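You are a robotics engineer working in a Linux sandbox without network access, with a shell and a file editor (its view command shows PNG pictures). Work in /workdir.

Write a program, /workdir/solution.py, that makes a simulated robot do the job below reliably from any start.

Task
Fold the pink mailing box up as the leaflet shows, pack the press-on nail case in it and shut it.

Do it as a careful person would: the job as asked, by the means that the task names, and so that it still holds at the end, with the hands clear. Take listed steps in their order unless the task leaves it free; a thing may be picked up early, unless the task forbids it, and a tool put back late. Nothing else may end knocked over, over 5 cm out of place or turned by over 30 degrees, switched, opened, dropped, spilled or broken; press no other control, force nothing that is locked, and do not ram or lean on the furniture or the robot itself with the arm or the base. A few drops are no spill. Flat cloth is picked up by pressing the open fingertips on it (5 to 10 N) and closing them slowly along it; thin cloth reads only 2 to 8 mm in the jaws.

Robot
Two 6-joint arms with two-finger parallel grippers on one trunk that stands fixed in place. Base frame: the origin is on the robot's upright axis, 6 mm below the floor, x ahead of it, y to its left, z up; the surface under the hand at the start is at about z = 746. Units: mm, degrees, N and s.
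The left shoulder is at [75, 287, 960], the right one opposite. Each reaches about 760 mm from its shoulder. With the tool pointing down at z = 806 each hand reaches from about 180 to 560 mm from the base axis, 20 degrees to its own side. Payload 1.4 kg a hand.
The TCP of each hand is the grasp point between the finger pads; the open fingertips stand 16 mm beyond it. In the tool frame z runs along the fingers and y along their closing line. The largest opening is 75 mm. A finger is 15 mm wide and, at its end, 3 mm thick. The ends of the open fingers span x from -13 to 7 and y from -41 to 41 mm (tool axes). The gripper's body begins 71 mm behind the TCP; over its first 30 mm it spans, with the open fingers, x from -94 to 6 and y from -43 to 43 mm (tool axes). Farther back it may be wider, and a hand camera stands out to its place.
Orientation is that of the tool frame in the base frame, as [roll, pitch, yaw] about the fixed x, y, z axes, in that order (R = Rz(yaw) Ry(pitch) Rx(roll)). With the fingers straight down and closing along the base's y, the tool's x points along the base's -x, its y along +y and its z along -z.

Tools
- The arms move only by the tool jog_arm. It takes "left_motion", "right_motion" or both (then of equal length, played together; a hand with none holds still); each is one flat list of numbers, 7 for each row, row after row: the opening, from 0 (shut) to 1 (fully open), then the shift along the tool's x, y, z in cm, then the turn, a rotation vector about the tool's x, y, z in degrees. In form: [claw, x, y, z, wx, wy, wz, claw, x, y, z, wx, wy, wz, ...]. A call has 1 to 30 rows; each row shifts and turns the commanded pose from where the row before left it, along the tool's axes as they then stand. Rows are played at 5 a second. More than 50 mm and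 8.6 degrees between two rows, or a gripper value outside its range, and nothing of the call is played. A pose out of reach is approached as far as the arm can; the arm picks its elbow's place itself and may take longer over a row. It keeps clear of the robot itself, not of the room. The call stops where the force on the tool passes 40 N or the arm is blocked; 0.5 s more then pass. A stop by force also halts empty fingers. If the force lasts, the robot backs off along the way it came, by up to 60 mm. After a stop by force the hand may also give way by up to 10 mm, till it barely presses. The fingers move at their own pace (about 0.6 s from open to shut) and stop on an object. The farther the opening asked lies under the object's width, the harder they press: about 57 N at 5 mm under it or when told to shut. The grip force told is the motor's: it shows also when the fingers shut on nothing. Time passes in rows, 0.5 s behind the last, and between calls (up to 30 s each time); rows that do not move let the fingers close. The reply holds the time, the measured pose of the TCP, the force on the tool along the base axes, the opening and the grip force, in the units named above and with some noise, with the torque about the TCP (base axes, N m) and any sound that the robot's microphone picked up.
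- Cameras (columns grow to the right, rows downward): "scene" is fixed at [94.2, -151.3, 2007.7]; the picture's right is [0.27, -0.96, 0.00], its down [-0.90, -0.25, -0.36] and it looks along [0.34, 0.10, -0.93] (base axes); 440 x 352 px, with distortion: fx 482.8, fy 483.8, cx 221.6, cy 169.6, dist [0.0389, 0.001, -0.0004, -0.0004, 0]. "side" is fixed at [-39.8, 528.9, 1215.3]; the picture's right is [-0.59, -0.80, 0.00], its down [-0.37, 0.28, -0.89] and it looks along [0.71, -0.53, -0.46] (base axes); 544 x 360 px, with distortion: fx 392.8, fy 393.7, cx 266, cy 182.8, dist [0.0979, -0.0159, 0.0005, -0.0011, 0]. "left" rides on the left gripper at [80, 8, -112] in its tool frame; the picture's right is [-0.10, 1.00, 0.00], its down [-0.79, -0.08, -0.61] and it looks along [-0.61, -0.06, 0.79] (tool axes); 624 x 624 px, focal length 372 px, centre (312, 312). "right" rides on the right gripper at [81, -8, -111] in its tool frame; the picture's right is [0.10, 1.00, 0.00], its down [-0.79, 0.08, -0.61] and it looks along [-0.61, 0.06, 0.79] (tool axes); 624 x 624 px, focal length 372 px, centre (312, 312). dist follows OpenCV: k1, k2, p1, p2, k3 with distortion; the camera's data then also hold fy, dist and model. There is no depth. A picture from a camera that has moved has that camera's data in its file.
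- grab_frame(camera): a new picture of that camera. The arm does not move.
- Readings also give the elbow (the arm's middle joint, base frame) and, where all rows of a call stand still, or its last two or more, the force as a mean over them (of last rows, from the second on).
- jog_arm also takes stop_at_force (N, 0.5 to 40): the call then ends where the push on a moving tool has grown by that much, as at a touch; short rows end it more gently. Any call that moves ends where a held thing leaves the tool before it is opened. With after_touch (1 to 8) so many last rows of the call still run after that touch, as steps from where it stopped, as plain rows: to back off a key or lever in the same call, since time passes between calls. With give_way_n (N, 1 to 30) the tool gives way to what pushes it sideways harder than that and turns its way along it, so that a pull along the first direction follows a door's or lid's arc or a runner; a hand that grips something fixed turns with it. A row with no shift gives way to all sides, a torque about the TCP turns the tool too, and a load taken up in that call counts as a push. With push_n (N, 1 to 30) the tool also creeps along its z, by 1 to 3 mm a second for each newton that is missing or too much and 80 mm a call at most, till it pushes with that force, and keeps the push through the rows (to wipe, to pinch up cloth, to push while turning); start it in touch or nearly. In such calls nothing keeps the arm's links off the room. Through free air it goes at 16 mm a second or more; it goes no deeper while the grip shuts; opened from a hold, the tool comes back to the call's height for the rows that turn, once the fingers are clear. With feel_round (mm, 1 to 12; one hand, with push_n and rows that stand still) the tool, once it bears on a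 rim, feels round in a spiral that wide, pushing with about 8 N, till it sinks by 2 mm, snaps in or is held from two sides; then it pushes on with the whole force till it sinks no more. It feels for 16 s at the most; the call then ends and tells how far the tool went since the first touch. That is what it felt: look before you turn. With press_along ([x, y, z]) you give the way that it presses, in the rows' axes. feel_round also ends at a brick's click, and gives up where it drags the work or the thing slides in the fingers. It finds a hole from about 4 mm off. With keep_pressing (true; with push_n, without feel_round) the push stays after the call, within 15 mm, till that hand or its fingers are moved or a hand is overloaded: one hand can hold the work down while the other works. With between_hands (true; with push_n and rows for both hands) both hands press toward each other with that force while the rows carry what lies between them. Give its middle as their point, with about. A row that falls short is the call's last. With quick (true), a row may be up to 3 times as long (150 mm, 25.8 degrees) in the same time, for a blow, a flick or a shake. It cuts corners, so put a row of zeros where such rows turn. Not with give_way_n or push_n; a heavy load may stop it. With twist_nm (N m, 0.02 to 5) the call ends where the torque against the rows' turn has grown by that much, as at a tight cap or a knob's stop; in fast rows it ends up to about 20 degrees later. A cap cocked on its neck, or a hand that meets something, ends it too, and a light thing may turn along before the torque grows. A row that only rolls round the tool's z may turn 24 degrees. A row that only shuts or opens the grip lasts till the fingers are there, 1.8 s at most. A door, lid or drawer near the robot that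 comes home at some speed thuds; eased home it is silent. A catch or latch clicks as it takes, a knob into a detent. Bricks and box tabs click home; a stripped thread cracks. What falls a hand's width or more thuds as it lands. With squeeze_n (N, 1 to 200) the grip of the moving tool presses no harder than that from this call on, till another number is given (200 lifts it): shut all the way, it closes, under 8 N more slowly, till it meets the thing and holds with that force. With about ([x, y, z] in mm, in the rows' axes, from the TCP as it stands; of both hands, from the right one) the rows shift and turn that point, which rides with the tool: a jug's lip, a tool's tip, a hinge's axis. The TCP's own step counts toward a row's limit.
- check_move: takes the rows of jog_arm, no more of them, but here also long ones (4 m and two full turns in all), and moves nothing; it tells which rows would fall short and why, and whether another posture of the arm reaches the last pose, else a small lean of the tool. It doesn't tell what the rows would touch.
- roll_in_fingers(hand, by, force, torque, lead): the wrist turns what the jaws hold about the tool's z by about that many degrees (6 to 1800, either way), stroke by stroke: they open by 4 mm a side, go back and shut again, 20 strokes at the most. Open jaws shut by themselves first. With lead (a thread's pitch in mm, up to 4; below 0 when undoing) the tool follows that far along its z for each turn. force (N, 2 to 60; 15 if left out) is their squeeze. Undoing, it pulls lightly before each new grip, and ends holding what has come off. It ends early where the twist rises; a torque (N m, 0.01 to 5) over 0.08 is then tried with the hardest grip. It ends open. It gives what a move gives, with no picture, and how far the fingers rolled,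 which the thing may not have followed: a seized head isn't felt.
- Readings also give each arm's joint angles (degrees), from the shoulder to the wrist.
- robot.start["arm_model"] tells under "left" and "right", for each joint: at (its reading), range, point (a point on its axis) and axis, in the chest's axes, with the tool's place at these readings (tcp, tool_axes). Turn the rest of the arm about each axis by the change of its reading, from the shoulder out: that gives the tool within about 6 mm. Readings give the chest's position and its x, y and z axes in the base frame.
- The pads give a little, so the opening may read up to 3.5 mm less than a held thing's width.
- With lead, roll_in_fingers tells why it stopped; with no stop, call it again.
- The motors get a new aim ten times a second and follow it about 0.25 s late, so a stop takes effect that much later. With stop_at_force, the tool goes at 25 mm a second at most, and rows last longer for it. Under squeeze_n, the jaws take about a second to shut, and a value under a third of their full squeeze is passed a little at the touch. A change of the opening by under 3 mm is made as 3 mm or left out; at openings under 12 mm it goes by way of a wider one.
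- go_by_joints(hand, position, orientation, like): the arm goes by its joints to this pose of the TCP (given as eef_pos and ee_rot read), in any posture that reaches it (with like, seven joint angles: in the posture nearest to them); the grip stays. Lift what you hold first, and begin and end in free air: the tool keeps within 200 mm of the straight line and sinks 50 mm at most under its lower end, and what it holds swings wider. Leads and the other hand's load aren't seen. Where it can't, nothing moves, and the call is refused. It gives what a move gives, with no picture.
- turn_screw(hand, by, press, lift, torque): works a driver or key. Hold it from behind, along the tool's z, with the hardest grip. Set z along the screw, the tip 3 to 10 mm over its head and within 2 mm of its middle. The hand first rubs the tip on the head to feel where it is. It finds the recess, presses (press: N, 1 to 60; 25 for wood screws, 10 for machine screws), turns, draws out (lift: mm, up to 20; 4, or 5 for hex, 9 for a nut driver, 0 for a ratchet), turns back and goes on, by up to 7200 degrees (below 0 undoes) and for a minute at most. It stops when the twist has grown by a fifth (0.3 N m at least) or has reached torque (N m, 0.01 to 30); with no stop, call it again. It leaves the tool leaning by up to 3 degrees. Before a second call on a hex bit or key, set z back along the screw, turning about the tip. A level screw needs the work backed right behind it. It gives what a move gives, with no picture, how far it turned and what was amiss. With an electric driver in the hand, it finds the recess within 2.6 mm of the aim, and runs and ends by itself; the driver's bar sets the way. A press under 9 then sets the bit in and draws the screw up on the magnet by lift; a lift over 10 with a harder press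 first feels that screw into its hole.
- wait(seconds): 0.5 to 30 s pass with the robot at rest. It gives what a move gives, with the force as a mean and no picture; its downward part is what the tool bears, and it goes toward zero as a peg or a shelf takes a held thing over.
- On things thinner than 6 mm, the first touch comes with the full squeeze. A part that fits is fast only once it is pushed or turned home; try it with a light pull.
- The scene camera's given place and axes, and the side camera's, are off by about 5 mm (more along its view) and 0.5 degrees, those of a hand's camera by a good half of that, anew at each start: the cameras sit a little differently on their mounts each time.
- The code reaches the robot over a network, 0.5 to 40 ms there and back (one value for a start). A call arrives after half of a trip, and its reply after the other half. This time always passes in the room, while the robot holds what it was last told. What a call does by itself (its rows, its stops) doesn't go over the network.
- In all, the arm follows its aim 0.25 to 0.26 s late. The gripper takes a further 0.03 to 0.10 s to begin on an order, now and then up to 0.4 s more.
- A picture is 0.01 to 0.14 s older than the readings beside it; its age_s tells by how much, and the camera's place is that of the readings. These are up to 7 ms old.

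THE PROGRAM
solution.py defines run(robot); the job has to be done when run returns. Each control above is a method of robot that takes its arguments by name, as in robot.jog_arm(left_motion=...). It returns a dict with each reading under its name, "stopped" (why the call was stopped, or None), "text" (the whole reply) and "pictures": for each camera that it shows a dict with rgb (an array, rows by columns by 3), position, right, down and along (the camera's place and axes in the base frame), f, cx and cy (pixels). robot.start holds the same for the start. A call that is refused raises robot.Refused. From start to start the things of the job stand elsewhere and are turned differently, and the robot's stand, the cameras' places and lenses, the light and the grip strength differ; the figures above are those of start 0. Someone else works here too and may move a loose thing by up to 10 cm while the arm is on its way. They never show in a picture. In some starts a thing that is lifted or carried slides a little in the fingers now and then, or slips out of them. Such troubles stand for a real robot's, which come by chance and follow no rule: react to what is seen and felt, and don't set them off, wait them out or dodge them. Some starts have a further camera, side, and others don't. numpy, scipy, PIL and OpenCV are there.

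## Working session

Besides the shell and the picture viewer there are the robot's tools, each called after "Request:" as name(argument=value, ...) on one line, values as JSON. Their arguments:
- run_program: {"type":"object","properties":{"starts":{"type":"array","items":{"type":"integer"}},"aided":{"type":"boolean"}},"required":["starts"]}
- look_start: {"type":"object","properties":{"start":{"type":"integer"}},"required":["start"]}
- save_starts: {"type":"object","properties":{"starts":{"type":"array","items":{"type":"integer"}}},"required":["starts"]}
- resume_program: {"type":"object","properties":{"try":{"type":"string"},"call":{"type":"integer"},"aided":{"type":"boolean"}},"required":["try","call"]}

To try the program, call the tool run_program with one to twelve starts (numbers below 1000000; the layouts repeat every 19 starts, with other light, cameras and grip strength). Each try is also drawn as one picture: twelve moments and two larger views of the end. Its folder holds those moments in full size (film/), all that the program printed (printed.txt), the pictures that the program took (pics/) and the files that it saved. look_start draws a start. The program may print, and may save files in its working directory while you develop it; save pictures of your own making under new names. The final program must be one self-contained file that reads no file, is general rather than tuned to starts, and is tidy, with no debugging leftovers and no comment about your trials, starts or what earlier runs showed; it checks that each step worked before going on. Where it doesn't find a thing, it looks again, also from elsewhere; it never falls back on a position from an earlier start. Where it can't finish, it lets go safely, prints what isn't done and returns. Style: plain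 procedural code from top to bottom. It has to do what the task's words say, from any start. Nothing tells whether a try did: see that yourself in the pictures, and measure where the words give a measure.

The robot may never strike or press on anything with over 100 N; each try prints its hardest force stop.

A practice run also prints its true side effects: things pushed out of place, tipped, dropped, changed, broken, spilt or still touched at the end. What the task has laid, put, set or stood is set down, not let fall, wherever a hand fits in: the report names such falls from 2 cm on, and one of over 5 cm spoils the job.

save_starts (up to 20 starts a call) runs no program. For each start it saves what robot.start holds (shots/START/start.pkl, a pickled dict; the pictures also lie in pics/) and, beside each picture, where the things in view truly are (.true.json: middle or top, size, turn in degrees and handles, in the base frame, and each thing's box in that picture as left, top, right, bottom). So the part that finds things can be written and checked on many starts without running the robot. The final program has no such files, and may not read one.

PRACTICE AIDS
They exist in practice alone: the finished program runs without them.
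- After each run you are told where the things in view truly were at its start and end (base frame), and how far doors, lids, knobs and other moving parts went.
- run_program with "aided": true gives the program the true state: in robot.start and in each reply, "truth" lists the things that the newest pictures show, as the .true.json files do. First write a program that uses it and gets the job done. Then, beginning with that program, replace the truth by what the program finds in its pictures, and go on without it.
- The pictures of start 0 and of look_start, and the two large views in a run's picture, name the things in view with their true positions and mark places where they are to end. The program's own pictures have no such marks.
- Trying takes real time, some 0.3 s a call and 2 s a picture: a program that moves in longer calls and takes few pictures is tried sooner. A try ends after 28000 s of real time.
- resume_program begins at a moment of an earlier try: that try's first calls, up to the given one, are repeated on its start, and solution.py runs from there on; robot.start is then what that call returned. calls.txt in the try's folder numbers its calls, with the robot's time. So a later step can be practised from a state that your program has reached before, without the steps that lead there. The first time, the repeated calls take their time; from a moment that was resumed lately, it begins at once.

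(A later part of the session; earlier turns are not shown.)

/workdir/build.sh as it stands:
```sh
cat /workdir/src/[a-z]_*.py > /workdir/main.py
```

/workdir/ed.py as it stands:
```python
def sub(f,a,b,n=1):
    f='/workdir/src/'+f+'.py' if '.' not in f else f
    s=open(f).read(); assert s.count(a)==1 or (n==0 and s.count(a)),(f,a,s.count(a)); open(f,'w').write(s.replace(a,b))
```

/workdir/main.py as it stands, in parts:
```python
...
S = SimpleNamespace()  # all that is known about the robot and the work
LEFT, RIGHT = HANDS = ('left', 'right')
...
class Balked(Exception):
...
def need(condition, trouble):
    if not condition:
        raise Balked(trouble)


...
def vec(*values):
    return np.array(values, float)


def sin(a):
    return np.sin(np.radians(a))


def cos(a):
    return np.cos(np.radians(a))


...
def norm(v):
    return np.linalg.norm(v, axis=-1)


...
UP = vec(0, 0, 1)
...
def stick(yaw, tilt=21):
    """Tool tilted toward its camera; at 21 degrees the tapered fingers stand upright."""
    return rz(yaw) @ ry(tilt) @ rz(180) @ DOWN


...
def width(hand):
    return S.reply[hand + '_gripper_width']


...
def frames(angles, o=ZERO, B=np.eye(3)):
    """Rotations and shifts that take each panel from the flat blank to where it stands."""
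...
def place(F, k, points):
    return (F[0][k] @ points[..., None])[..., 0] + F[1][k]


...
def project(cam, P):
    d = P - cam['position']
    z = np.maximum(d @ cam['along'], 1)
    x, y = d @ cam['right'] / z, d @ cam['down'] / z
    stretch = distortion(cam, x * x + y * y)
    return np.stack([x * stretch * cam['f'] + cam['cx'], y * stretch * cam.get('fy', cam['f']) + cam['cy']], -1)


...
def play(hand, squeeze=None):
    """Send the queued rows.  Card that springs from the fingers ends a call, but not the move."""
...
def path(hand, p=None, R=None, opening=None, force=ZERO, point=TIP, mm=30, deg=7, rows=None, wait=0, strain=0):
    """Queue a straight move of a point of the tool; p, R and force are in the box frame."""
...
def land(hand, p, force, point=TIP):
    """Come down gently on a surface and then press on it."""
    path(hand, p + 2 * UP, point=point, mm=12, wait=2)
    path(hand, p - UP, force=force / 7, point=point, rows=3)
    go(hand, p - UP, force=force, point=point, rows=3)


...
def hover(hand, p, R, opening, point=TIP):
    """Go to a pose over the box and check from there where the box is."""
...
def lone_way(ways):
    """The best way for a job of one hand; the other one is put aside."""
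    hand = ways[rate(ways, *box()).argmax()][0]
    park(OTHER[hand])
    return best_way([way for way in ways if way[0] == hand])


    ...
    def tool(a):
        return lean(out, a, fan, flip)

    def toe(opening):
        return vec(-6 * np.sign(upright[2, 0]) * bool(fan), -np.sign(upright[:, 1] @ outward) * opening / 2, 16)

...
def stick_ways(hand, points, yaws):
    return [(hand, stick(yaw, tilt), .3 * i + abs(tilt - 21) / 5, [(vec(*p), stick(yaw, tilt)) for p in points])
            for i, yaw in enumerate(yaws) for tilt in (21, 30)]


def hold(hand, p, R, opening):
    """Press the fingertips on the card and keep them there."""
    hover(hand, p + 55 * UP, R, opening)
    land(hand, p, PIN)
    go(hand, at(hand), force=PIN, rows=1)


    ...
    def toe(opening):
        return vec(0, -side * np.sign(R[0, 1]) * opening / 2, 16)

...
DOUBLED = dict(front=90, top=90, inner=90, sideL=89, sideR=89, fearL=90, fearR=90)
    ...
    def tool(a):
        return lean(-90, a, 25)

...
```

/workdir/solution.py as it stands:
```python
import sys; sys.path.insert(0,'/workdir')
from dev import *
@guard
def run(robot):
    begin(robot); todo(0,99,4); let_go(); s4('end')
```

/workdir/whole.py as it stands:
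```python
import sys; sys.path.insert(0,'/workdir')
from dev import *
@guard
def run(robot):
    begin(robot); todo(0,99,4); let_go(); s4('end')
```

```bash
cd /workdir && python3 - <<'E'
from ed import sub
sub('f_fold',"need(5 < width(RIGHT) < 20,","need(7 < width(RIGHT) < 26,")
sub('f_fold','''    path(RIGHT, vec(x, -175, 4), point=toe(0))
    path(RIGHT, vec(x, -140, 4), point=toe(0), mm=8)
    for f in np.linspace(0, 102, 22)[1:]:
        r, a, opening = (np.interp(f, (0, 30, 60, 100), v) for v in ((71, 63, 60, 62), (-45, -42, -32, -20), (0, 0, 20, 52)))
        path(RIGHT, vec(x, -69 - r * cos(f), 1.5 + r * sin(f)), tool(a), opening, point=toe(opening), rows=1)
    play(RIGHT)
''','''    curled = S.angle['top'] + S.angle['inner'] > 85
    if curled:
        path(RIGHT, vec(x, -105, 68), opening=60, point=toe(60), wait=2)
        path(RIGHT, vec(x, -32, 68), point=toe(60), mm=8)
    else:
        path(RIGHT, vec(x, -175, 4), point=toe(0))
        path(RIGHT, vec(x, -140, 4), point=toe(0), mm=8)
        for f in np.linspace(0, 102, 22)[1:]:
            r, a, opening = (np.interp(f, LIFT[0], values) for values in LIFT[1:])
            path(RIGHT, vec(x, -69 - r * cos(f), 1.5 + r * sin(f)), tool(a), opening, point=toe(opening), rows=1)
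    play(RIGHT)
''')
sub('f_fold','''    for y, z, force in ((-54, 65, (0, 2, -2)), (-44, 65, (0, 3, -2)), (-38, 58, (0, 3, -5))):
        path(RIGHT, vec(x, y, z), force=vec(*force), point=toe(52), rows=2)
''','''    if curled:
        path(RIGHT, vec(x, -36, 40), tool(-25), 44, -3 * UP, toe(44), rows=5)
    else:
        for y, z, force in ((-54, 65, (0, 2, -2)), (-44, 65, (0, 3, -2)), (-38, 58, (0, 3, -5))):
            path(RIGHT, vec(x, y, z), force=vec(*force), point=toe(52), rows=2)
''')
sub('f_fold','''SPRUNG = [dict(DOUBLED, front=52, top=top, inner=inner, sideL=82, sideR=82) for top, inner in ((0, 36), (17, 45), (35, 70))]
''','''SPRUNG = [dict(DOUBLED, front=52, top=top, inner=inner, sideL=77, sideR=77)
          for top, inner in ((0, 36), (17, 45), (35, 70))]
# The lifting fingertip's arc: angle and radius about the front crease, lean of the tool, opening
LIFT = (0, 30, 60, 100), (71, 63, 60, 62), (-45, -42, -32, -20), (0, 0, 20, 52)
''')
E
cat > final.sh <<'E'
sh /workdir/build.sh; grep -v '#dev$' /workdir/main.py > /workdir/final.py
awk 'length>120{print FILENAME": "FNR": "length}' /workdir/final.py
python3 -m pyflakes /workdir/final.py 2>&1 | head
python3 - <<'P'
import re,collections
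t=open('/workdir/final.py').read(); compile(t,'f','exec'); C=collections.Counter(re.findall(r'\w+',t))
print('once:',[n for n in re.findall(r'def (\w+)',t)+re.findall(r'\b[A-Z][A-Z_]+\b',t) if C[n]==1],'dev' in C,len(t.splitlines()))
P
E
sh final.sh; grep -n -v '#dev$' src/*.py | awk -F: '{l=$0; sub(/^[^:]*:[^:]*:/,"",l); if(length(l)>120) print $1": "l}'
```

```text
/workdir/final.py: 444: 121
/workdir/final.py: 455: 122
/workdir/final.py: 627: 124
/workdir/final.py: 1106: 121
/workdir/final.py: 1124: 122
/workdir/final.py: 1322: 123
/workdir/final.py: 1355: 125
python3.13: No module named pyflakes
once: ['run', 'INTER_LINEAR', 'BORDER_REPLICATE', 'BORDER_CONSTANT'] False 1626
src/b_see.py:     """Points where a pink face ends in the picture: panel, place on it, pixel, way out, and whether pink lies behind."""
src/b_see.py:     across *= (np.sign((across * (project(cam, place(F, k, points + out)) - uv)).sum(1)) / (norm(across) + 1e-9))[:, None]
src/c_find.py:     seen &= (P[..., 0] > PLATE_X + 68) & (cv2.erode(colours[..., 0], np.ones((5, 5))) > np.median(colours[seen][:, 0]) - .7)
src/f_fold.py:     ways = stick_ways(LEFT if end > 0 else RIGHT, [(side * 84, end * 38, 22)], [end * yaw for yaw in (90, 80, 100, 110)])
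src/f_fold.py:         path(hand, corner * [x, y, 21], rz(turn * side * end) @ R, opening, -corner * [*push, 0], toe(opening), rows=rows)
src/g_case.py:             for out in range(0, 360, 15) for a in (0, 20, 32, 42, 50) for flip in (1, -1) for R in [lean(out, a, 0, flip)]]
src/g_case.py:     card = place(frames(S.angle, *box()), SAMPLES[::5, 0].astype(int), np.c_[SAMPLES[::5, 1:3], np.zeros(len(SAMPLES[::5]))])
```

```bash
cd /workdir && python3 - <<'E'
from ed import sub
sub('b_see','"""Points where a pink face ends in the picture: panel, place on it, pixel, way out, and whether pink lies behind."""','"""Points where a pink face ends in the picture: panel, place on it, pixel, way out, and if pink lies behind."""')
sub('b_see',"""    across *= (np.sign((across * (project(cam, place(F, k, points + out)) - uv)).sum(1)) / (norm(across) + 1e-9))[:, None]
""","""    outward = project(cam, place(F, k, points + out)) - uv
    across *= (np.sign((across * outward).sum(1)) / (norm(across) + 1e-9))[:, None]
""")
sub('c_find',"""    seen &= (P[..., 0] > PLATE_X + 68) & (cv2.erode(colours[..., 0], np.ones((5, 5))) > np.median(colours[seen][:, 0]) - .7)
""","""    seen &= cv2.erode(colours[..., 0], np.ones((5, 5))) > np.median(colours[seen][:, 0]) - .7
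    seen &= P[..., 0] > PLATE_X + 68
""")
sub('f_fold',"""    ways = stick_ways(LEFT if end > 0 else RIGHT, [(side * 84, end * 38, 22)], [end * yaw for yaw in (90, 80, 100, 110)])
""","""    ways = stick_ways(end, (side * 84, end * 38, 22), (90, 80, 100, 110))
""")
sub('f_fold','''def stick_ways(hand, points, yaws):
    return [(hand, stick(yaw, tilt), .3 * i + abs(tilt - 21) / 5, [(vec(*p), stick(yaw, tilt)) for p in points])
            for i, yaw in enumerate(yaws) for tilt in (21, 30)]
''','''def stick_ways(end, p, yaws):
    """Ways to a point with upright fingers: for the left hand at the box's back end, for the right one at its front."""
    return [(LEFT if end > 0 else RIGHT, R, .3 * i + abs(tilt - 21) / 5, [(vec(*p), R)])
            for i, yaw in enumerate(yaws) for tilt in (21, 30) for R in [stick(end * yaw, tilt)]]
''')
sub('f_fold','''def hold(hand, p, R, opening):
    """Press the fingertips on the card and keep them there."""
    hover(hand, p + 55 * UP, R, opening)
    land(hand, p, PIN)
    go(hand, at(hand), force=PIN, rows=1)


def hold_ways(end):
    return stick_ways(LEFT if end > 0 else RIGHT, [(0, end * 95, CARD)], [end * yaw for yaw in (90, 120, 150, 180)])
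''','''def hold_down(end):
    """Press a hand's fingertips on one end of the card and keep them there."""
    p = vec(0, end * 95, CARD)
    hand, R = lone_way(stick_ways(end, p, (90, 120, 150, 180)))
    hover(hand, p + 55 * UP, R, 75)
    land(hand, p, PIN)
    go(hand, at(hand), force=PIN, rows=1)
    return hand
''')
sub('f_fold','''    holder, R = lone_way(hold_ways(-end))
    hold(holder, vec(0, -end * 95, CARD), R, 75)
''','''    holder = hold_down(-end)
''')
sub('f_fold','''        path(hand, corner * [x, y, 21], rz(turn * side * end) @ R, opening, -corner * [*push, 0], toe(opening), rows=rows)
''','''        force = -corner * [*push, 0]
        path(hand, corner * [x, y, 21], rz(turn * side * end) @ R, opening, force, toe(opening), rows=rows)
''')
sub('g_case','''for hand in HANDS
            for out in range(0, 360, 15) for a in''','''for hand in HANDS for out in range(0, 360, 15)
            for a in''')
sub('g_case',"""    card = place(frames(S.angle, *box()), SAMPLES[::5, 0].astype(int), np.c_[SAMPLES[::5, 1:3], np.zeros(len(SAMPLES[::5]))])
""","""    card = place(frames(S.angle, *box()), SAMPLES[::5, 0].astype(int), SAMPLES[::5, 1:4] * [1, 1, 0])
""")
sub('g_case',"np.c_[SAMPLES[::8, 1:3], np.zeros(len(SAMPLES[::8]))] - MIDDLE","SAMPLES[::8, 1:4] * [1, 1, 0] - MIDDLE")
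E
sh final.sh; cp whole.py solution.py
```

```text
python3.13: No module named pyflakes
once: ['run', 'INTER_LINEAR', 'BORDER_REPLICATE', 'BORDER_CONSTANT'] False 1628
```

Request:
run_program(starts=[28,30,37,19,20,22,25,27], aided=true)

```text
start 28: the program ran to its end; ended at 1007 s after 479 calls; force stops 0; side effects: none; picture: runs/094_start28/film.png
truly, at the start (base frame, mm): pink mailing box middle [426.0, -8.0, 732.0], turned 30.0 degrees; press-on nail case middle [610.0, -260.0, 741.0], turned 13.0 degrees; pink mailing box inside top [425.0, -6.0, 733.0], turned 30.0 degrees; pink mailing box lid middle [337.0, 145.0, 732.0], turned to 0.0 degrees (shut 90.0, open 0.0); pink mailing box back wall middle [380.0, 71.0, 732.0], turned to -0.0 degrees (shut 90.0, open 0.0); pink mailing box left lid wing middle [251.0, 98.0, 732.0], turned to 0.0 degrees (shut 90.0, open 0.0); pink mailing box left back ear middle [287.0, 16.0, 732.0], turned to 0.0 degrees (shut 90.0, open 0.0); pink mailing box left front ear middle [379.0, -142.0, 732.0], turned to -0.0 degrees (shut 90.0, open 0.0); pink mailing box lid flap middle [297.0, 215.0, 732.0], turned to 0.0 degrees (shut 90.0, open 0.0); pink mailing box right lid wing middle [421.0, 196.0, 732.0], turned to 0.0 degrees (shut 90.0, open 0.0); pink mailing box left side middle [332.0, -62.0, 732.0], turned to 0.0 degrees (shut 90.0, open 0.0); pink mailing box right back ear middle [474.0, 124.0, 732.0], turned to 0.0 degrees (shut 90.0, open 0.0); pink mailing box inner wall middle [496.0, -129.0, 732.0], turned to 0.0 degrees (shut 90.0, open 0.0); pink mailing box wall top middle [484.0, -108.0, 732.0], turned to -0.0 degrees (shut 90.0, open 0.0); pink mailing box front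 wall middle [471.0, -86.0, 732.0], turned to -0.0 degrees (shut 90.0, open 0.0); pink mailing box right side middle [519.0, 47.0, 732.0], turned to 0.0 degrees (shut 90.0, open 0.0)
truly, at the end (base frame, mm): pink mailing box middle [427.0, -19.0, 732.0], turned 16.0 degrees; press-on nail case middle [429.0, -13.0, 744.0], turned 18.0 degrees; pink mailing box inside top [426.0, -18.0, 733.0], turned 16.0 degrees; pink mailing box left front ear middle [388.0, -100.0, 754.0], turned to 89.5 degrees (shut 90.0, open 0.0); pink mailing box wall top middle [445.0, -83.0, 775.0], turned to 85.8 degrees (shut 90.0, open 0.0); pink mailing box front wall middle [446.0, -86.0, 753.0], turned to 89.3 degrees (shut 90.0, open 0.0); pink mailing box left side middle [343.0, -44.0, 753.0], turned to 89.2 degrees (shut 90.0, open 0.0); pink mailing box inner wall middle [444.0, -79.0, 754.0], turned to 93.3 degrees (shut 90.0, open 0.0); pink mailing box lid flap middle [443.0, -75.0, 756.0], turned to 86.0 degrees (shut 90.0, open 0.0); pink mailing box left lid wing middle [348.0, -38.0, 758.0], turned to 96.5 degrees (shut 90.0, open 0.0); pink mailing box back wall middle [407.0, 48.0, 753.0], turned to 87.2 degrees (shut 90.0, open 0.0); pink mailing box left back ear middle [348.0, 26.0, 754.0], turned to 89.4 degrees (shut 90.0, open 0.0); pink mailing box right back ear middle [468.0, 61.0, 754.0], turned to 89.4 degrees (shut 90.0, open 0.0); pink mailing box lid middle [425.0, -13.0, 774.0], turned to 93.5 degrees (shut 90.0, open 0.0); pink mailing box right front ear middle [502.0, -66.0, 754.0], turned to 89.5 degrees (shut 90.0, open 0.0); teal towel middle [423.0, 582.0, 759.0], its own corners [[325.0, 667.0, 731.0], [441.0, 582.0, 731.0], [557.0, 582.0, 731.0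], [366.0, 616.0, 795.0]], 17% lying open
truly, parts that move: pink mailing box lid turns from 90 (shut) to 0 (open) degrees: 0 at the start, 0 to 93.6 on the way, 93.5 at the end; pink mailing box back wall turns from 90 (shut) to 0 (open) degrees: -0 at the start, -0.6 to 90.7 on the way, 87.2 at the end; pink mailing box left lid wing turns from 90 (shut) to 0 (open) degrees: 0 at the start, 0 to 172 on the way, 96.5 at the end; pink mailing box left back ear turns from 90 (shut) to 0 (open) degrees: 0 at the start, -2.1 to 172 on the way, 89.4 at the end; pink mailing box left front ear turns from 90 (shut) to 0 (open) degrees: -0 at the start, -2.1 to 172 on the way, 89.5 at the end; pink mailing box lid flap turns from 90 (shut) to 0 (open) degrees: 0 at the start, 0 to 135.4 on the way, 86 at the end; pink mailing box right lid wing turns from 90 (shut) to 0 (open) degrees: 0 at the start, 0 to 172 on the way, 98.8 at the end; pink mailing box left side turns from 90 (shut) to 0 (open) degrees: 0 at the start, 0 to 135.4 on the way, 89.2 at the end
Trouble with the front wall: the inner wall does not go over the ears
end | b 87 l 94 f 86 w 96 99 e 89 89 s 89 89 t 86 [427. -19. 730.  16.]

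start 30: the program ran to its end; ended at 1027 s after 489 calls; force stops 0; side effects: none; picture: runs/094_start30/film.png
truly, at the start (base frame, mm): pink mailing box middle [525.0, 154.0, 745.0], turned 16.0 degrees; press-on nail case middle [633.0, -125.0, 754.0], turned -11.0 degrees; pink mailing box inside top [525.0, 155.0, 746.0], turned 16.0 degrees; pink mailing box left back ear middle [397.0, 211.0, 745.0], turned to 0.0 degrees (shut 90.0, open 0.0); pink mailing box left lid wing middle [382.0, 299.0, 745.0], turned to 0.0 degrees (shut 90.0, open 0.0); pink mailing box left side middle [421.0, 124.0, 745.0], turned to 0.0 degrees (shut 90.0, open 0.0); pink mailing box back wall middle [500.0, 241.0, 745.0], turned to -0.0 degrees (shut 90.0, open 0.0); pink mailing box lid middle [477.0, 323.0, 745.0], turned to 0.0 degrees (shut 90.0, open 0.0); pink mailing box lid flap middle [455.0, 401.0, 745.0], turned to 0.0 degrees (shut 90.0, open 0.0); pink mailing box left front ear middle [447.0, 35.0, 745.0], turned to -0.0 degrees (shut 90.0, open 0.0); pink mailing box right lid wing middle [571.0, 353.0, 745.0], turned to 0.0 degrees (shut 90.0, open 0.0); pink mailing box front wall middle [550.0, 67.0, 745.0], turned to -0.0 degrees (shut 90.0, open 0.0); pink mailing box right back ear middle [604.0, 270.0, 745.0], turned to 0.0 degrees (shut 90.0, open 0.0); pink mailing box wall top middle [557.0, 43.0, 745.0], turned to -0.0 degrees (shut 90.0, open 0.0); pink mailing box right side middle [629.0, 184.0, 745.0], turned to 0.0 degrees (shut 90.0, open 0.0); pink mailing box inner wall middle [564.0, 19.0, 745.0], turned to 0.0 degrees (shut 90.0, open 0.0)
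truly, at the end (base frame, mm): pink mailing box middle [431.0, -20.0, 745.0], turned 16.0 degrees; press-on nail case middle [430.0, -17.0, 757.0], turned 17.0 degrees; pink mailing box inside top [430.0, -19.0, 746.0], turned 16.0 degrees; pink mailing box left front ear middle [391.0, -100.0, 767.0], turned to 89.5 degrees (shut 90.0, open 0.0); pink mailing box wall top middle [449.0, -84.0, 788.0], turned to 85.6 degrees (shut 90.0, open 0.0); pink mailing box front wall middle [450.0, -87.0, 766.0], turned to 89.3 degrees (shut 90.0, open 0.0); pink mailing box left side middle [347.0, -44.0, 766.0], turned to 89.2 degrees (shut 90.0, open 0.0); pink mailing box inner wall middle [448.0, -80.0, 767.0], turned to 93.4 degrees (shut 90.0, open 0.0); pink mailing box left lid wing middle [353.0, -38.0, 771.0], turned to 97.0 degrees (shut 90.0, open 0.0); pink mailing box lid flap middle [447.0, -76.0, 769.0], turned to 86.0 degrees (shut 90.0, open 0.0); pink mailing box back wall middle [412.0, 47.0, 766.0], turned to 87.2 degrees (shut 90.0, open 0.0); pink mailing box left back ear middle [353.0, 26.0, 766.0], turned to 89.4 degrees (shut 90.0, open 0.0); pink mailing box lid middle [429.0, -14.0, 787.0], turned to 93.5 degrees (shut 90.0, open 0.0); pink mailing box right back ear middle [473.0, 60.0, 766.0], turned to 89.3 degrees (shut 90.0, open 0.0); pink mailing box right front ear middle [506.0, -68.0, 767.0], turned to 89.5 degrees (shut 90.0, open 0.0); pink mailing box right lid wing middle [506.0, 6.0, 771.0], turned to 98.7 degrees (shut 90.0, open 0.0)
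truly, parts that move: pink mailing box left back ear turns from 90 (shut) to 0 (open) degrees: 0 at the start, -19.2 to 172 on the way, 89.4 at the end; pink mailing box left lid wing turns from 90 (shut) to 0 (open) degrees: 0 at the start, 0 to 172 on the way, 97 at the end; pink mailing box left side turns from 90 (shut) to 0 (open) degrees: 0 at the start, 0 to 143.1 on the way, 89.2 at the end; pink mailing box back wall turns from 90 (shut) to 0 (open) degrees: -0 at the start, -0.7 to 90.7 on the way, 87.2 at the end; pink mailing box lid turns from 90 (shut) to 0 (open) degrees: 0 at the start, -0.1 to 93.6 on the way, 93.5 at the end; pink mailing box lid flap turns from 90 (shut) to 0 (open) degrees: 0 at the start, 0 to 133.3 on the way, 86 at the end; pink mailing box left front ear turns from 90 (shut) to 0 (open) degrees: -0 at the start, -19.2 to 172 on the way, 89.5 at the end; pink mailing box right lid wing turns from 90 (shut) to 0 (open) degrees: 0 at the start, 0 to 172 on the way, 98.7 at the end
Trouble with the back ears: the box is not where it was
Trouble with the back ears: the box is not where it was
end | b 87 l 94 f 86 w 97 99 e 89 89 s 89 89 t 86 [431. -20. 744.  16.]

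start 37: the program ran to its end; ended at 1151 s after 564 calls; force stops 0; side effects: none; picture: runs/094_start37/film.png
truly, at the start (base frame, mm): pink mailing box middle [474.0, 229.0, 734.0], turned 64.0 degrees; press-on nail case middle [647.0, -19.0, 743.0], turned -146.0 degrees; pink mailing box inside top [473.0, 230.0, 735.0], turned 64.0 degrees; pink mailing box lid middle [315.0, 306.0, 734.0], turned to 0.0 degrees (shut 90.0, open 0.0); pink mailing box back wall middle [392.0, 269.0, 734.0], turned to -0.0 degrees (shut 90.0, open 0.0); pink mailing box left lid wing middle [270.0, 219.0, 734.0], turned to 0.0 degrees (shut 90.0, open 0.0); pink mailing box left back ear middle [346.0, 171.0, 734.0], turned to 0.0 degrees (shut 90.0, open 0.0); pink mailing box lid flap middle [242.0, 341.0, 734.0], turned to 0.0 degrees (shut 90.0, open 0.0); pink mailing box right lid wing middle [356.0, 395.0, 734.0], turned to 0.0 degrees (shut 90.0, open 0.0); pink mailing box right back ear middle [440.0, 366.0, 734.0], turned to 0.0 degrees (shut 90.0, open 0.0); pink mailing box left side middle [427.0, 132.0, 734.0], turned to 0.0 degrees (shut 90.0, open 0.0); pink mailing box right side middle [521.0, 327.0, 734.0], turned to 0.0 degrees (shut 90.0, open 0.0); pink mailing box front wall middle [556.0, 190.0, 734.0], turned to -0.0 degrees (shut 90.0, open 0.0); pink mailing box left front ear middle [511.0, 92.0, 734.0], turned to -0.0 degrees (shut 90.0, open 0.0); pink mailing box wall top middle [578.0, 179.0, 734.0], turned to -0.0 degrees (shut 90.0, open 0.0); pink mailing box right front ear middle [605.0, 286.0, 734.0], turned to -0.0 degrees (shut 90.0, open 0.0)
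truly, at the end (base frame, mm): pink mailing box middle [432.0, -7.0, 734.0], turned 13.0 degrees; press-on nail case middle [418.0, -3.0, 746.0], turned -166.0 degrees; pink mailing box inside top [431.0, -5.0, 735.0], turned 13.0 degrees; pink mailing box left front ear middle [389.0, -85.0, 756.0], turned to 89.5 degrees (shut 90.0, open 0.0); pink mailing box wall top middle [447.0, -71.0, 777.0], turned to 86.5 degrees (shut 90.0, open 0.0); pink mailing box left back ear middle [356.0, 43.0, 755.0], turned to 89.4 degrees (shut 90.0, open 0.0); pink mailing box back wall middle [416.0, 61.0, 755.0], turned to 87.1 degrees (shut 90.0, open 0.0); pink mailing box front wall middle [448.0, -74.0, 755.0], turned to 89.3 degrees (shut 90.0, open 0.0); pink mailing box lid flap middle [445.0, -63.0, 760.0], turned to 86.6 degrees (shut 90.0, open 0.0); pink mailing box inner wall middle [446.0, -68.0, 756.0], turned to 92.5 degrees (shut 90.0, open 0.0); pink mailing box left side middle [347.0, -27.0, 755.0], turned to 89.1 degrees (shut 90.0, open 0.0); pink mailing box left lid wing middle [353.0, -21.0, 761.0], turned to 96.5 degrees (shut 90.0, open 0.0); pink mailing box right back ear middle [477.0, 72.0, 755.0], turned to 89.3 degrees (shut 90.0, open 0.0); pink mailing box lid middle [430.0, 0.0, 777.0], turned to 92.8 degrees (shut 90.0, open 0.0); pink mailing box right front ear middle [505.0, -57.0, 756.0], turned to 89.5 degrees (shut 90.0, open 0.0); leaflet middle [655.0, 460.0, 865.0], turned -60.0 degrees
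truly, parts that move: pink mailing box lid turns from 90 (shut) to 0 (open) degrees: 0 at the start, -0.1 to 92.8 on the way, 92.8 at the end; pink mailing box back wall turns from 90 (shut) to 0 (open) degrees: -0 at the start, -0.6 to 90.8 on the way, 87.1 at the end; pink mailing box left lid wing turns from 90 (shut) to 0 (open) degrees: 0 at the start, 0 to 172 on the way, 96.5 at the end; pink mailing box left back ear turns from 90 (shut) to 0 (open) degrees: 0 at the start, -3.8 to 172 on the way, 89.4 at the end; pink mailing box lid flap turns from 90 (shut) to 0 (open) degrees: 0 at the start, 0 to 135.6 on the way, 86.6 at the end; pink mailing box right lid wing turns from 90 (shut) to 0 (open) degrees: 0 at the start, 0 to 172 on the way, 98.6 at the end; pink mailing box right back ear turns from 90 (shut) to 0 (open) degrees: 0 at the start, -13.8 to 172 on the way, 89.3 at the end; pink mailing box left side turns from 90 (shut) to 0 (open) degrees: 0 at the start, 0 to 135.8 on the way, 89.1 at the end
Trouble with the left wing: it does not look done
end | b 87 l 93 f 87 w 96 99 e 89 89 s 89 89 t 86 [432.  -7. 732.  13.]

start 19: the program ran to its end; ended at 961 s after 450 calls; force stops 0; side effects: none; picture: runs/094_start19/film.png
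truly, at the start (base frame, mm): pink mailing box middle [484.0, 27.0, 748.0], turned 38.0 degrees; press-on nail case middle [670.0, -242.0, 757.0], turned -140.0 degrees; pink mailing box inside top [482.0, 29.0, 749.0], turned 38.0 degrees; pink mailing box left lid wing middle [296.0, 107.0, 748.0], turned to 0.0 degrees (shut 90.0, open 0.0); pink mailing box lid middle [374.0, 166.0, 748.0], turned to 0.0 degrees (shut 90.0, open 0.0); pink mailing box left back ear middle [343.0, 31.0, 748.0], turned to 0.0 degrees (shut 90.0, open 0.0); pink mailing box lid flap middle [324.0, 229.0, 748.0], turned to 0.0 degrees (shut 90.0, open 0.0); pink mailing box back wall middle [427.0, 99.0, 748.0], turned to -0.0 degrees (shut 90.0, open 0.0); pink mailing box right lid wing middle [449.0, 229.0, 748.0], turned to 0.0 degrees (shut 90.0, open 0.0); pink mailing box left side middle [399.0, -40.0, 748.0], turned to 0.0 degrees (shut 90.0, open 0.0); pink mailing box right back ear middle [512.0, 165.0, 748.0], turned to 0.0 degrees (shut 90.0, open 0.0); pink mailing box right side middle [568.0, 95.0, 748.0], turned to 0.0 degrees (shut 90.0, open 0.0); pink mailing box left front ear middle [456.0, -112.0, 748.0], turned to -0.0 degrees (shut 90.0, open 0.0); pink mailing box front wall middle [540.0, -44.0, 748.0], turned to -0.0 degrees (shut 90.0, open 0.0); pink mailing box wall top middle [555.0, -63.0, 748.0], turned to -0.0 degrees (shut 90.0, open 0.0); pink mailing box right front ear middle [626.0, 22.0, 748.0], turned to -0.0 degrees (shut 90.0, open 0.0)
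truly, at the end (base frame, mm): pink mailing box middle [427.0, -17.0, 748.0], turned 13.0 degrees; press-on nail case middle [427.0, -9.0, 760.0], turned -165.0 degrees; pink mailing box inside top [427.0, -15.0, 749.0], turned 13.0 degrees; pink mailing box left front ear middle [384.0, -95.0, 770.0], turned to 89.5 degrees (shut 90.0, open 0.0); pink mailing box wall top middle [443.0, -81.0, 791.0], turned to 85.8 degrees (shut 90.0, open 0.0); pink mailing box front wall middle [443.0, -84.0, 770.0], turned to 89.3 degrees (shut 90.0, open 0.0); pink mailing box inner wall middle [442.0, -77.0, 770.0], turned to 93.3 degrees (shut 90.0, open 0.0); pink mailing box lid flap middle [441.0, -73.0, 773.0], turned to 86.2 degrees (shut 90.0, open 0.0); pink mailing box left side middle [343.0, -37.0, 770.0], turned to 89.2 degrees (shut 90.0, open 0.0); pink mailing box left lid wing middle [348.0, -31.0, 774.0], turned to 96.3 degrees (shut 90.0, open 0.0); pink mailing box back wall middle [411.0, 51.0, 770.0], turned to 87.1 degrees (shut 90.0, open 0.0); pink mailing box left back ear middle [351.0, 33.0, 770.0], turned to 89.3 degrees (shut 90.0, open 0.0); pink mailing box right back ear middle [473.0, 62.0, 770.0], turned to 89.3 degrees (shut 90.0, open 0.0); pink mailing box lid middle [426.0, -10.0, 790.0], turned to 93.3 degrees (shut 90.0, open 0.0); pink mailing box right front ear middle [501.0, -67.0, 770.0], turned to 89.5 degrees (shut 90.0, open 0.0); teal towel middle [442.0, 613.0, 775.0], its own corners [[346.0, 699.0, 747.0], [460.0, 612.0, 747.0], [576.0, 610.0, 747.0], [386.0, 647.0, 811.0]], 17% lying open
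truly, parts that move: pink mailing box left lid wing turns from 90 (shut) to 0 (open) degrees: 0 at the start, 0 to 172 on the way, 96.3 at the end; pink mailing box lid turns from 90 (shut) to 0 (open) degrees: 0 at the start, 0 to 93.3 on the way, 93.3 at the end; pink mailing box left back ear turns from 90 (shut) to 0 (open) degrees: 0 at the start, -7.2 to 172 on the way, 89.3 at the end; pink mailing box lid flap turns from 90 (shut) to 0 (open) degrees: 0 at the start, 0 to 143.4 on the way, 86.2 at the end; pink mailing box back wall turns from 90 (shut) to 0 (open) degrees: -0 at the start, -0.5 to 90.7 on the way, 87.1 at the end; pink mailing box right lid wing turns from 90 (shut) to 0 (open) degrees: 0 at the start, 0 to 172 on the way, 98.3 at the end; pink mailing box left side turns from 90 (shut) to 0 (open) degrees: 0 at the start, 0 to 137.6 on the way, 89.2 at the end; pink mailing box right back ear turns from 90 (shut) to 0 (open) degrees: 0 at the start, -9.4 to 172 on the way, 89.3 at the end
end | b 87 l 93 f 86 w 96 98 e 89 89 s 89 89 t 86 [427. -17. 746.  13.]

start 20: the program ran to its end; ended at 985 s after 476 calls; force stops 0; side effects: none; picture: runs/094_start20/film.png
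truly, at the start (base frame, mm): pink mailing box middle [491.0, 52.0, 736.0], turned 46.0 degrees; press-on nail case middle [602.0, -168.0, 746.0], turned 167.0 degrees; pink mailing box inside top [490.0, 53.0, 738.0], turned 46.0 degrees; pink mailing box left lid wing middle [294.0, 105.0, 736.0], turned to 0.0 degrees (shut 90.0, open 0.0); pink mailing box left back ear middle [352.0, 36.0, 736.0], turned to 0.0 degrees (shut 90.0, open 0.0); pink mailing box lid middle [364.0, 174.0, 736.0], turned to 0.0 degrees (shut 90.0, open 0.0); pink mailing box back wall middle [426.0, 115.0, 736.0], turned to -0.0 degrees (shut 90.0, open 0.0); pink mailing box lid flap middle [305.0, 230.0, 736.0], turned to 0.0 degrees (shut 90.0, open 0.0); pink mailing box left side middle [417.0, -26.0, 736.0], turned to 0.0 degrees (shut 90.0, open 0.0); pink mailing box left front ear middle [484.0, -90.0, 736.0], turned to -0.0 degrees (shut 90.0, open 0.0); pink mailing box right lid wing middle [430.0, 247.0, 736.0], turned to 0.0 degrees (shut 90.0, open 0.0); pink mailing box right back ear middle [501.0, 192.0, 736.0], turned to 0.0 degrees (shut 90.0, open 0.0); pink mailing box right side middle [566.0, 130.0, 736.0], turned to 0.0 degrees (shut 90.0, open 0.0); pink mailing box front wall middle [557.0, -11.0, 736.0], turned to -0.0 degrees (shut 90.0, open 0.0); pink mailing box wall top middle [575.0, -28.0, 736.0], turned to -0.0 degrees (shut 90.0, open 0.0); pink mailing box inner wall middle [593.0, -45.0, 736.0], turned to 0.0 degrees (shut 90.0, open 0.0)
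truly, at the end (base frame, mm): pink mailing box middle [433.0, -13.0, 736.0], turned 16.0 degrees; press-on nail case middle [429.0, -7.0, 749.0], turned -164.0 degrees; pink mailing box inside top [433.0, -12.0, 738.0], turned 16.0 degrees; pink mailing box left front ear middle [394.0, -93.0, 758.0], turned to 89.5 degrees (shut 90.0, open 0.0); pink mailing box wall top middle [451.0, -77.0, 780.0], turned to 86.8 degrees (shut 90.0, open 0.0); pink mailing box front wall middle [452.0, -80.0, 758.0], turned to 89.3 degrees (shut 90.0, open 0.0); pink mailing box left side middle [350.0, -37.0, 758.0], turned to 89.2 degrees (shut 90.0, open 0.0); pink mailing box back wall middle [414.0, 54.0, 758.0], turned to 87.1 degrees (shut 90.0, open 0.0); pink mailing box left lid wing middle [355.0, -31.0, 763.0], turned to 96.8 degrees (shut 90.0, open 0.0); pink mailing box inner wall middle [450.0, -73.0, 759.0], turned to 92.3 degrees (shut 90.0, open 0.0); pink mailing box left back ear middle [355.0, 33.0, 758.0], turned to 89.4 degrees (shut 90.0, open 0.0); pink mailing box lid flap middle [449.0, -69.0, 761.0], turned to 86.1 degrees (shut 90.0, open 0.0); pink mailing box right back ear middle [475.0, 67.0, 758.0], turned to 89.3 degrees (shut 90.0, open 0.0); pink mailing box lid middle [431.0, -6.0, 779.0], turned to 93.4 degrees (shut 90.0, open 0.0); pink mailing box right front ear middle [509.0, -60.0, 758.0], turned to 89.5 degrees (shut 90.0, open 0.0); pink mailing box right lid wing middle [508.0, 13.0, 763.0], turned to 98.6 degrees (shut 90.0, open 0.0)
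truly, parts that move: pink mailing box left lid wing turns from 90 (shut) to 0 (open) degrees: 0 at the start, 0 to 172 on the way, 96.8 at the end; pink mailing box left back ear turns from 90 (shut) to 0 (open) degrees: 0 at the start, -10.1 to 172 on the way, 89.4 at the end; pink mailing box lid turns from 90 (shut) to 0 (open) degrees: 0 at the start, 0 to 93.4 on the way, 93.4 at the end; pink mailing box back wall turns from 90 (shut) to 0 (open) degrees: -0 at the start, -0.6 to 90.7 on the way, 87.1 at the end; pink mailing box lid flap turns from 90 (shut) to 0 (open) degrees: 0 at the start, 0 to 136.9 on the way, 86.1 at the end; pink mailing box left side turns from 90 (shut) to 0 (open) degrees: 0 at the start, 0 to 138.9 on the way, 89.2 at the end; pink mailing box left front ear turns from 90 (shut) to 0 (open) degrees: -0 at the start, -10.1 to 172 on the way, 89.5 at the end; pink mailing box right lid wing turns from 90 (shut) to 0 (open) degrees: 0 at the start, 0 to 172 on the way, 98.6 at the end
Trouble with making room: it does not look done
end | b 87 l 93 f 86 w 97 99 e 89 89 s 89 89 t 87 [433. -13. 734.  16.]

start 22: the program ran to its end; ended at 1059 s after 509 calls; force stops 0; side effects: none; picture: runs/094_start22/film.png
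truly, at the start (base frame, mm): pink mailing box middle [477.0, 88.0, 735.0], turned 48.0 degrees; press-on nail case middle [662.0, -75.0, 745.0], turned 174.0 degrees; pink mailing box inside top [476.0, 89.0, 737.0], turned 48.0 degrees; pink mailing box left lid wing middle [279.0, 136.0, 735.0], turned to 0.0 degrees (shut 90.0, open 0.0); pink mailing box left back ear middle [338.0, 69.0, 735.0], turned to 0.0 degrees (shut 90.0, open 0.0); pink mailing box lid middle [347.0, 207.0, 735.0], turned to 0.0 degrees (shut 90.0, open 0.0); pink mailing box back wall middle [410.0, 149.0, 735.0], turned to -0.0 degrees (shut 90.0, open 0.0); pink mailing box lid flap middle [287.0, 262.0, 735.0], turned to 0.0 degrees (shut 90.0, open 0.0); pink mailing box left side middle [404.0, 8.0, 735.0], turned to 0.0 degrees (shut 90.0, open 0.0); pink mailing box right lid wing middle [411.0, 281.0, 735.0], turned to 0.0 degrees (shut 90.0, open 0.0); pink mailing box right back ear middle [483.0, 229.0, 735.0], turned to 0.0 degrees (shut 90.0, open 0.0); pink mailing box right side middle [550.0, 168.0, 735.0], turned to 0.0 degrees (shut 90.0, open 0.0); pink mailing box left front ear middle [473.0, -54.0, 735.0], turned to -0.0 degrees (shut 90.0, open 0.0); pink mailing box front wall middle [544.0, 27.0, 735.0], turned to -0.0 degrees (shut 90.0, open 0.0); pink mailing box wall top middle [563.0, 10.0, 735.0], turned to -0.0 degrees (shut 90.0, open 0.0); leaflet middle [535.0, 415.0, 867.0], turned -31.0 degrees
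truly, at the end (base frame, mm): pink mailing box middle [424.0, -23.0, 735.0], turned 13.0 degrees; press-on nail case middle [429.0, -19.0, 748.0], turned -168.0 degrees; pink mailing box inside top [424.0, -22.0, 737.0], turned 13.0 degrees; leaflet middle [535.0, 415.0, 867.0], turned -31.0 degrees; pink mailing box left front ear middle [381.0, -101.0, 757.0], turned to 89.5 degrees (shut 90.0, open 0.0); pink mailing box wall top middle [439.0, -88.0, 779.0], turned to 87.1 degrees (shut 90.0, open 0.0); pink mailing box front wall middle [440.0, -91.0, 757.0], turned to 89.3 degrees (shut 90.0, open 0.0); pink mailing box inner wall middle [438.0, -84.0, 758.0], turned to 92.0 degrees (shut 90.0, open 0.0); pink mailing box lid flap middle [437.0, -80.0, 760.0], turned to 85.9 degrees (shut 90.0, open 0.0); pink mailing box left side middle [340.0, -42.0, 757.0], turned to 89.2 degrees (shut 90.0, open 0.0); pink mailing box left lid wing middle [345.0, -36.0, 762.0], turned to 96.1 degrees (shut 90.0, open 0.0); pink mailing box back wall middle [409.0, 45.0, 757.0], turned to 87.2 degrees (shut 90.0, open 0.0); pink mailing box left back ear middle [349.0, 27.0, 757.0], turned to 89.3 degrees (shut 90.0, open 0.0); pink mailing box lid middle [423.0, -16.0, 778.0], turned to 93.6 degrees (shut 90.0, open 0.0); pink mailing box right front ear middle [497.0, -74.0, 757.0], turned to 89.5 degrees (shut 90.0, open 0.0); pink mailing box right back ear middle [471.0, 55.0, 757.0], turned to 89.3 degrees (shut 90.0, open 0.0)
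truly, parts that move: pink mailing box left lid wing turns from 90 (shut) to 0 (open) degrees: 0 at the start, 0 to 172 on the way, 96.1 at the end; pink mailing box left back ear turns from 90 (shut) to 0 (open) degrees: 0 at the start, -21 to 172 on the way, 89.3 at the end; pink mailing box lid turns from 90 (shut) to 0 (open) degrees: 0 at the start, -0.5 to 93.7 on the way, 93.6 at the end; pink mailing box back wall turns from 90 (shut) to 0 (open) degrees: -0 at the start, -1.2 to 90.7 on the way, 87.2 at the end; pink mailing box lid flap turns from 90 (shut) to 0 (open) degrees: 0 at the start, 0 to 134.1 on the way, 85.9 at the end; pink mailing box left side turns from 90 (shut) to 0 (open) degrees: 0 at the start, 0 to 143.6 on the way, 89.2 at the end; pink mailing box right lid wing turns from 90 (shut) to 0 (open) degrees: 0 at the start, 0 to 172 on the way, 98.8 at the end; pink mailing box right back ear turns from 90 (shut) to 0 (open) degrees: 0 at the start, -12.3 to 172 on the way, 89.3 at the end
Trouble with making room: it does not look done
end | b 87 l 94 f 86 w 96 99 e 89 89 s 89 89 t 87 [424. -23. 734.  13.]

start 25: the program ran to its end; ended at 1079 s after 502 calls; force stops 0; side effects: none; picture: runs/094_start25/film.png
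truly, at the start (base frame, mm): pink mailing box middle [379.0, 116.0, 739.0], turned -142.0 degrees; press-on nail case middle [594.0, -145.0, 748.0], turned -158.0 degrees; pink mailing box inside top [380.0, 114.0, 740.0], turned -142.0 degrees; pink mailing box front wall middle [323.0, 187.0, 739.0], turned to -0.0 degrees (shut 90.0, open 0.0); pink mailing box wall top middle [307.0, 206.0, 739.0], turned to -0.0 degrees (shut 90.0, open 0.0); pink mailing box inner wall middle [292.0, 225.0, 739.0], turned to 0.0 degrees (shut 90.0, open 0.0); pink mailing box left front ear middle [406.0, 255.0, 739.0], turned to -0.0 degrees (shut 90.0, open 0.0); pink mailing box left side middle [464.0, 183.0, 739.0], turned to 0.0 degrees (shut 90.0, open 0.0); pink mailing box right front ear middle [237.0, 121.0, 739.0], turned to -0.0 degrees (shut 90.0, open 0.0); pink mailing box right side middle [294.0, 48.0, 739.0], turned to 0.0 degrees (shut 90.0, open 0.0); pink mailing box back wall middle [435.0, 44.0, 739.0], turned to -0.0 degrees (shut 90.0, open 0.0); pink mailing box left back ear middle [520.0, 112.0, 739.0], turned to 0.0 degrees (shut 90.0, open 0.0); pink mailing box right back ear middle [350.0, -22.0, 739.0], turned to 0.0 degrees (shut 90.0, open 0.0); leaflet middle [526.0, 402.0, 870.0], turned -35.0 degrees; pink mailing box lid middle [488.0, -23.0, 739.0], turned to 0.0 degrees (shut 90.0, open 0.0); pink mailing box left lid wing middle [567.0, 36.0, 739.0], turned to 0.0 degrees (shut 90.0, open 0.0)
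truly, at the end (base frame, mm): pink mailing box middle [418.0, -38.0, 739.0], turned 13.0 degrees; press-on nail case middle [418.0, -34.0, 751.0], turned -168.0 degrees; pink mailing box inside top [417.0, -37.0, 740.0], turned 13.0 degrees; leaflet middle [526.0, 402.0, 870.0], turned -35.0 degrees; pink mailing box left front ear middle [374.0, -116.0, 761.0], turned to 89.5 degrees (shut 90.0, open 0.0); pink mailing box wall top middle [433.0, -103.0, 782.0], turned to 84.3 degrees (shut 90.0, open 0.0); pink mailing box front wall middle [433.0, -106.0, 760.0], turned to 89.3 degrees (shut 90.0, open 0.0); pink mailing box inner wall middle [432.0, -99.0, 761.0], turned to 94.7 degrees (shut 90.0, open 0.0); pink mailing box lid flap middle [431.0, -95.0, 763.0], turned to 85.9 degrees (shut 90.0, open 0.0); pink mailing box left side middle [333.0, -58.0, 760.0], turned to 89.3 degrees (shut 90.0, open 0.0); pink mailing box left lid wing middle [339.0, -52.0, 765.0], turned to 97.9 degrees (shut 90.0, open 0.0); pink mailing box lid middle [416.0, -31.0, 781.0], turned to 93.7 degrees (shut 90.0, open 0.0); pink mailing box right front ear middle [491.0, -89.0, 761.0], turned to 89.5 degrees (shut 90.0, open 0.0); pink mailing box back wall middle [402.0, 30.0, 760.0], turned to 87.2 degrees (shut 90.0, open 0.0); pink mailing box left back ear middle [342.0, 12.0, 760.0], turned to 89.3 degrees (shut 90.0, open 0.0); pink mailing box right back ear middle [464.0, 40.0, 760.0], turned to 89.5 degrees (shut 90.0, open 0.0)
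truly, parts that move: pink mailing box front wall turns from 90 (shut) to 0 (open) degrees: -0 at the start, -0.1 to 91.8 on the way, 89.3 at the end; pink mailing box wall top turns from 90 (shut) to 0 (open) degrees: -0 at the start, -0.4 to 90 on the way, 84.3 at the end; pink mailing box inner wall turns from 90 (shut) to 0 (open) degrees: 0 at the start, 0 to 130 on the way, 94.7 at the end; pink mailing box left front ear turns from 90 (shut) to 0 (open) degrees: -0 at the start, -9.4 to 172 on the way, 89.5 at the end; pink mailing box left side turns from 90 (shut) to 0 (open) degrees: 0 at the start, 0 to 138.4 on the way, 89.3 at the end; pink mailing box right front ear turns from 90 (shut) to 0 (open) degrees: -0 at the start, -6.5 to 172 on the way, 89.5 at the end; pink mailing box right side turns from 90 (shut) to 0 (open) degrees: 0 at the start, 0 to 137.2 on the way, 89.3 at the end; pink mailing box back wall turns from 90 (shut) to 0 (open) degrees: -0 at the start, -0.6 to 90.7 on the way, 87.2 at the end
end | b 87 l 94 f 86 w 98 94 e 89 90 s 89 89 t 84 [418. -38. 738.  13.]

start 27: the program ran to its end; ended at 951 s after 460 calls; force stops 0; side effects: none; picture: runs/094_start27/film.png
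truly, at the start (base frame, mm): pink mailing box middle [404.0, 152.0, 746.0], turned 61.0 degrees; press-on nail case middle [563.0, -47.0, 756.0], turned -124.0 degrees; pink mailing box inside top [403.0, 153.0, 748.0], turned 61.0 degrees; pink mailing box back wall middle [325.0, 196.0, 746.0], turned to -0.0 degrees (shut 90.0, open 0.0); pink mailing box lid middle [250.0, 237.0, 746.0], turned to 0.0 degrees (shut 90.0, open 0.0); pink mailing box right back ear middle [377.0, 290.0, 746.0], turned to 0.0 degrees (shut 90.0, open 0.0); pink mailing box right lid wing middle [295.0, 324.0, 746.0], turned to 0.0 degrees (shut 90.0, open 0.0); pink mailing box right side middle [456.0, 247.0, 746.0], turned to 0.0 degrees (shut 90.0, open 0.0); pink mailing box left back ear middle [273.0, 101.0, 746.0], turned to 0.0 degrees (shut 90.0, open 0.0); pink mailing box left lid wing middle [200.0, 152.0, 746.0], turned to 0.0 degrees (shut 90.0, open 0.0); pink mailing box lid flap middle [179.0, 276.0, 746.0], turned to 0.0 degrees (shut 90.0, open 0.0); pink mailing box left side middle [352.0, 57.0, 746.0], turned to 0.0 degrees (shut 90.0, open 0.0); pink mailing box front wall middle [484.0, 108.0, 746.0], turned to -0.0 degrees (shut 90.0, open 0.0); pink mailing box right front ear middle [537.0, 202.0, 746.0], turned to -0.0 degrees (shut 90.0, open 0.0); pink mailing box wall top middle [505.0, 96.0, 746.0], turned to -0.0 degrees (shut 90.0, open 0.0); leaflet middle [587.0, 396.0, 878.0], turned -52.0 degrees
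truly, at the end (base frame, mm): pink mailing box middle [434.0, -18.0, 746.0], turned 15.0 degrees; press-on nail case middle [438.0, -11.0, 759.0], turned -165.0 degrees; pink mailing box inside top [434.0, -16.0, 748.0], turned 15.0 degrees; pink mailing box left front ear middle [394.0, -97.0, 768.0], turned to 89.5 degrees (shut 90.0, open 0.0); leaflet middle [587.0, 396.0, 878.0], turned -52.0 degrees; pink mailing box wall top middle [452.0, -82.0, 790.0], turned to 87.7 degrees (shut 90.0, open 0.0); pink mailing box front wall middle [453.0, -85.0, 768.0], turned to 89.3 degrees (shut 90.0, open 0.0); pink mailing box left side middle [351.0, -41.0, 768.0], turned to 89.3 degrees (shut 90.0, open 0.0); pink mailing box left lid wing middle [356.0, -35.0, 772.0], turned to 96.3 degrees (shut 90.0, open 0.0); pink mailing box inner wall middle [451.0, -78.0, 769.0], turned to 91.3 degrees (shut 90.0, open 0.0); pink mailing box lid flap middle [450.0, -74.0, 770.0], turned to 85.8 degrees (shut 90.0, open 0.0); pink mailing box back wall middle [416.0, 50.0, 768.0], turned to 87.2 degrees (shut 90.0, open 0.0); pink mailing box left back ear middle [357.0, 29.0, 768.0], turned to 89.4 degrees (shut 90.0, open 0.0); pink mailing box right back ear middle [477.0, 62.0, 768.0], turned to 89.3 degrees (shut 90.0, open 0.0); pink mailing box lid middle [432.0, -11.0, 788.0], turned to 93.7 degrees (shut 90.0, open 0.0); pink mailing box right front ear middle [509.0, -66.0, 768.0], turned to 89.5 degrees (shut 90.0, open 0.0)
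truly, parts that move: pink mailing box back wall turns from 90 (shut) to 0 (open) degrees: -0 at the start, -0.5 to 90.7 on the way, 87.2 at the end; pink mailing box lid turns from 90 (shut) to 0 (open) degrees: 0 at the start, 0 to 93.7 on the way, 93.7 at the end; pink mailing box right back ear turns from 90 (shut) to 0 (open) degrees: 0 at the start, -10.8 to 172 on the way, 89.3 at the end; pink mailing box right lid wing turns from 90 (shut) to 0 (open) degrees: 0 at the start, 0 to 172 on the way, 96.6 at the end; pink mailing box right side turns from 90 (shut) to 0 (open) degrees: 0 at the start, 0 to 139.3 on the way, 89.3 at the end; pink mailing box left back ear turns from 90 (shut) to 0 (open) degrees: 0 at the start, -18.4 to 172 on the way, 89.4 at the end; pink mailing box left lid wing turns from 90 (shut) to 0 (open) degrees: 0 at the start, 0 to 172 on the way, 96.3 at the end; pink mailing box lid flap turns from 90 (shut) to 0 (open) degrees: 0 at the start, 0 to 135.4 on the way, 85.8 at the end
end | b 87 l 94 f 86 w 96 97 e 89 89 s 89 89 t 88 [434. -18. 744.  15.]
```

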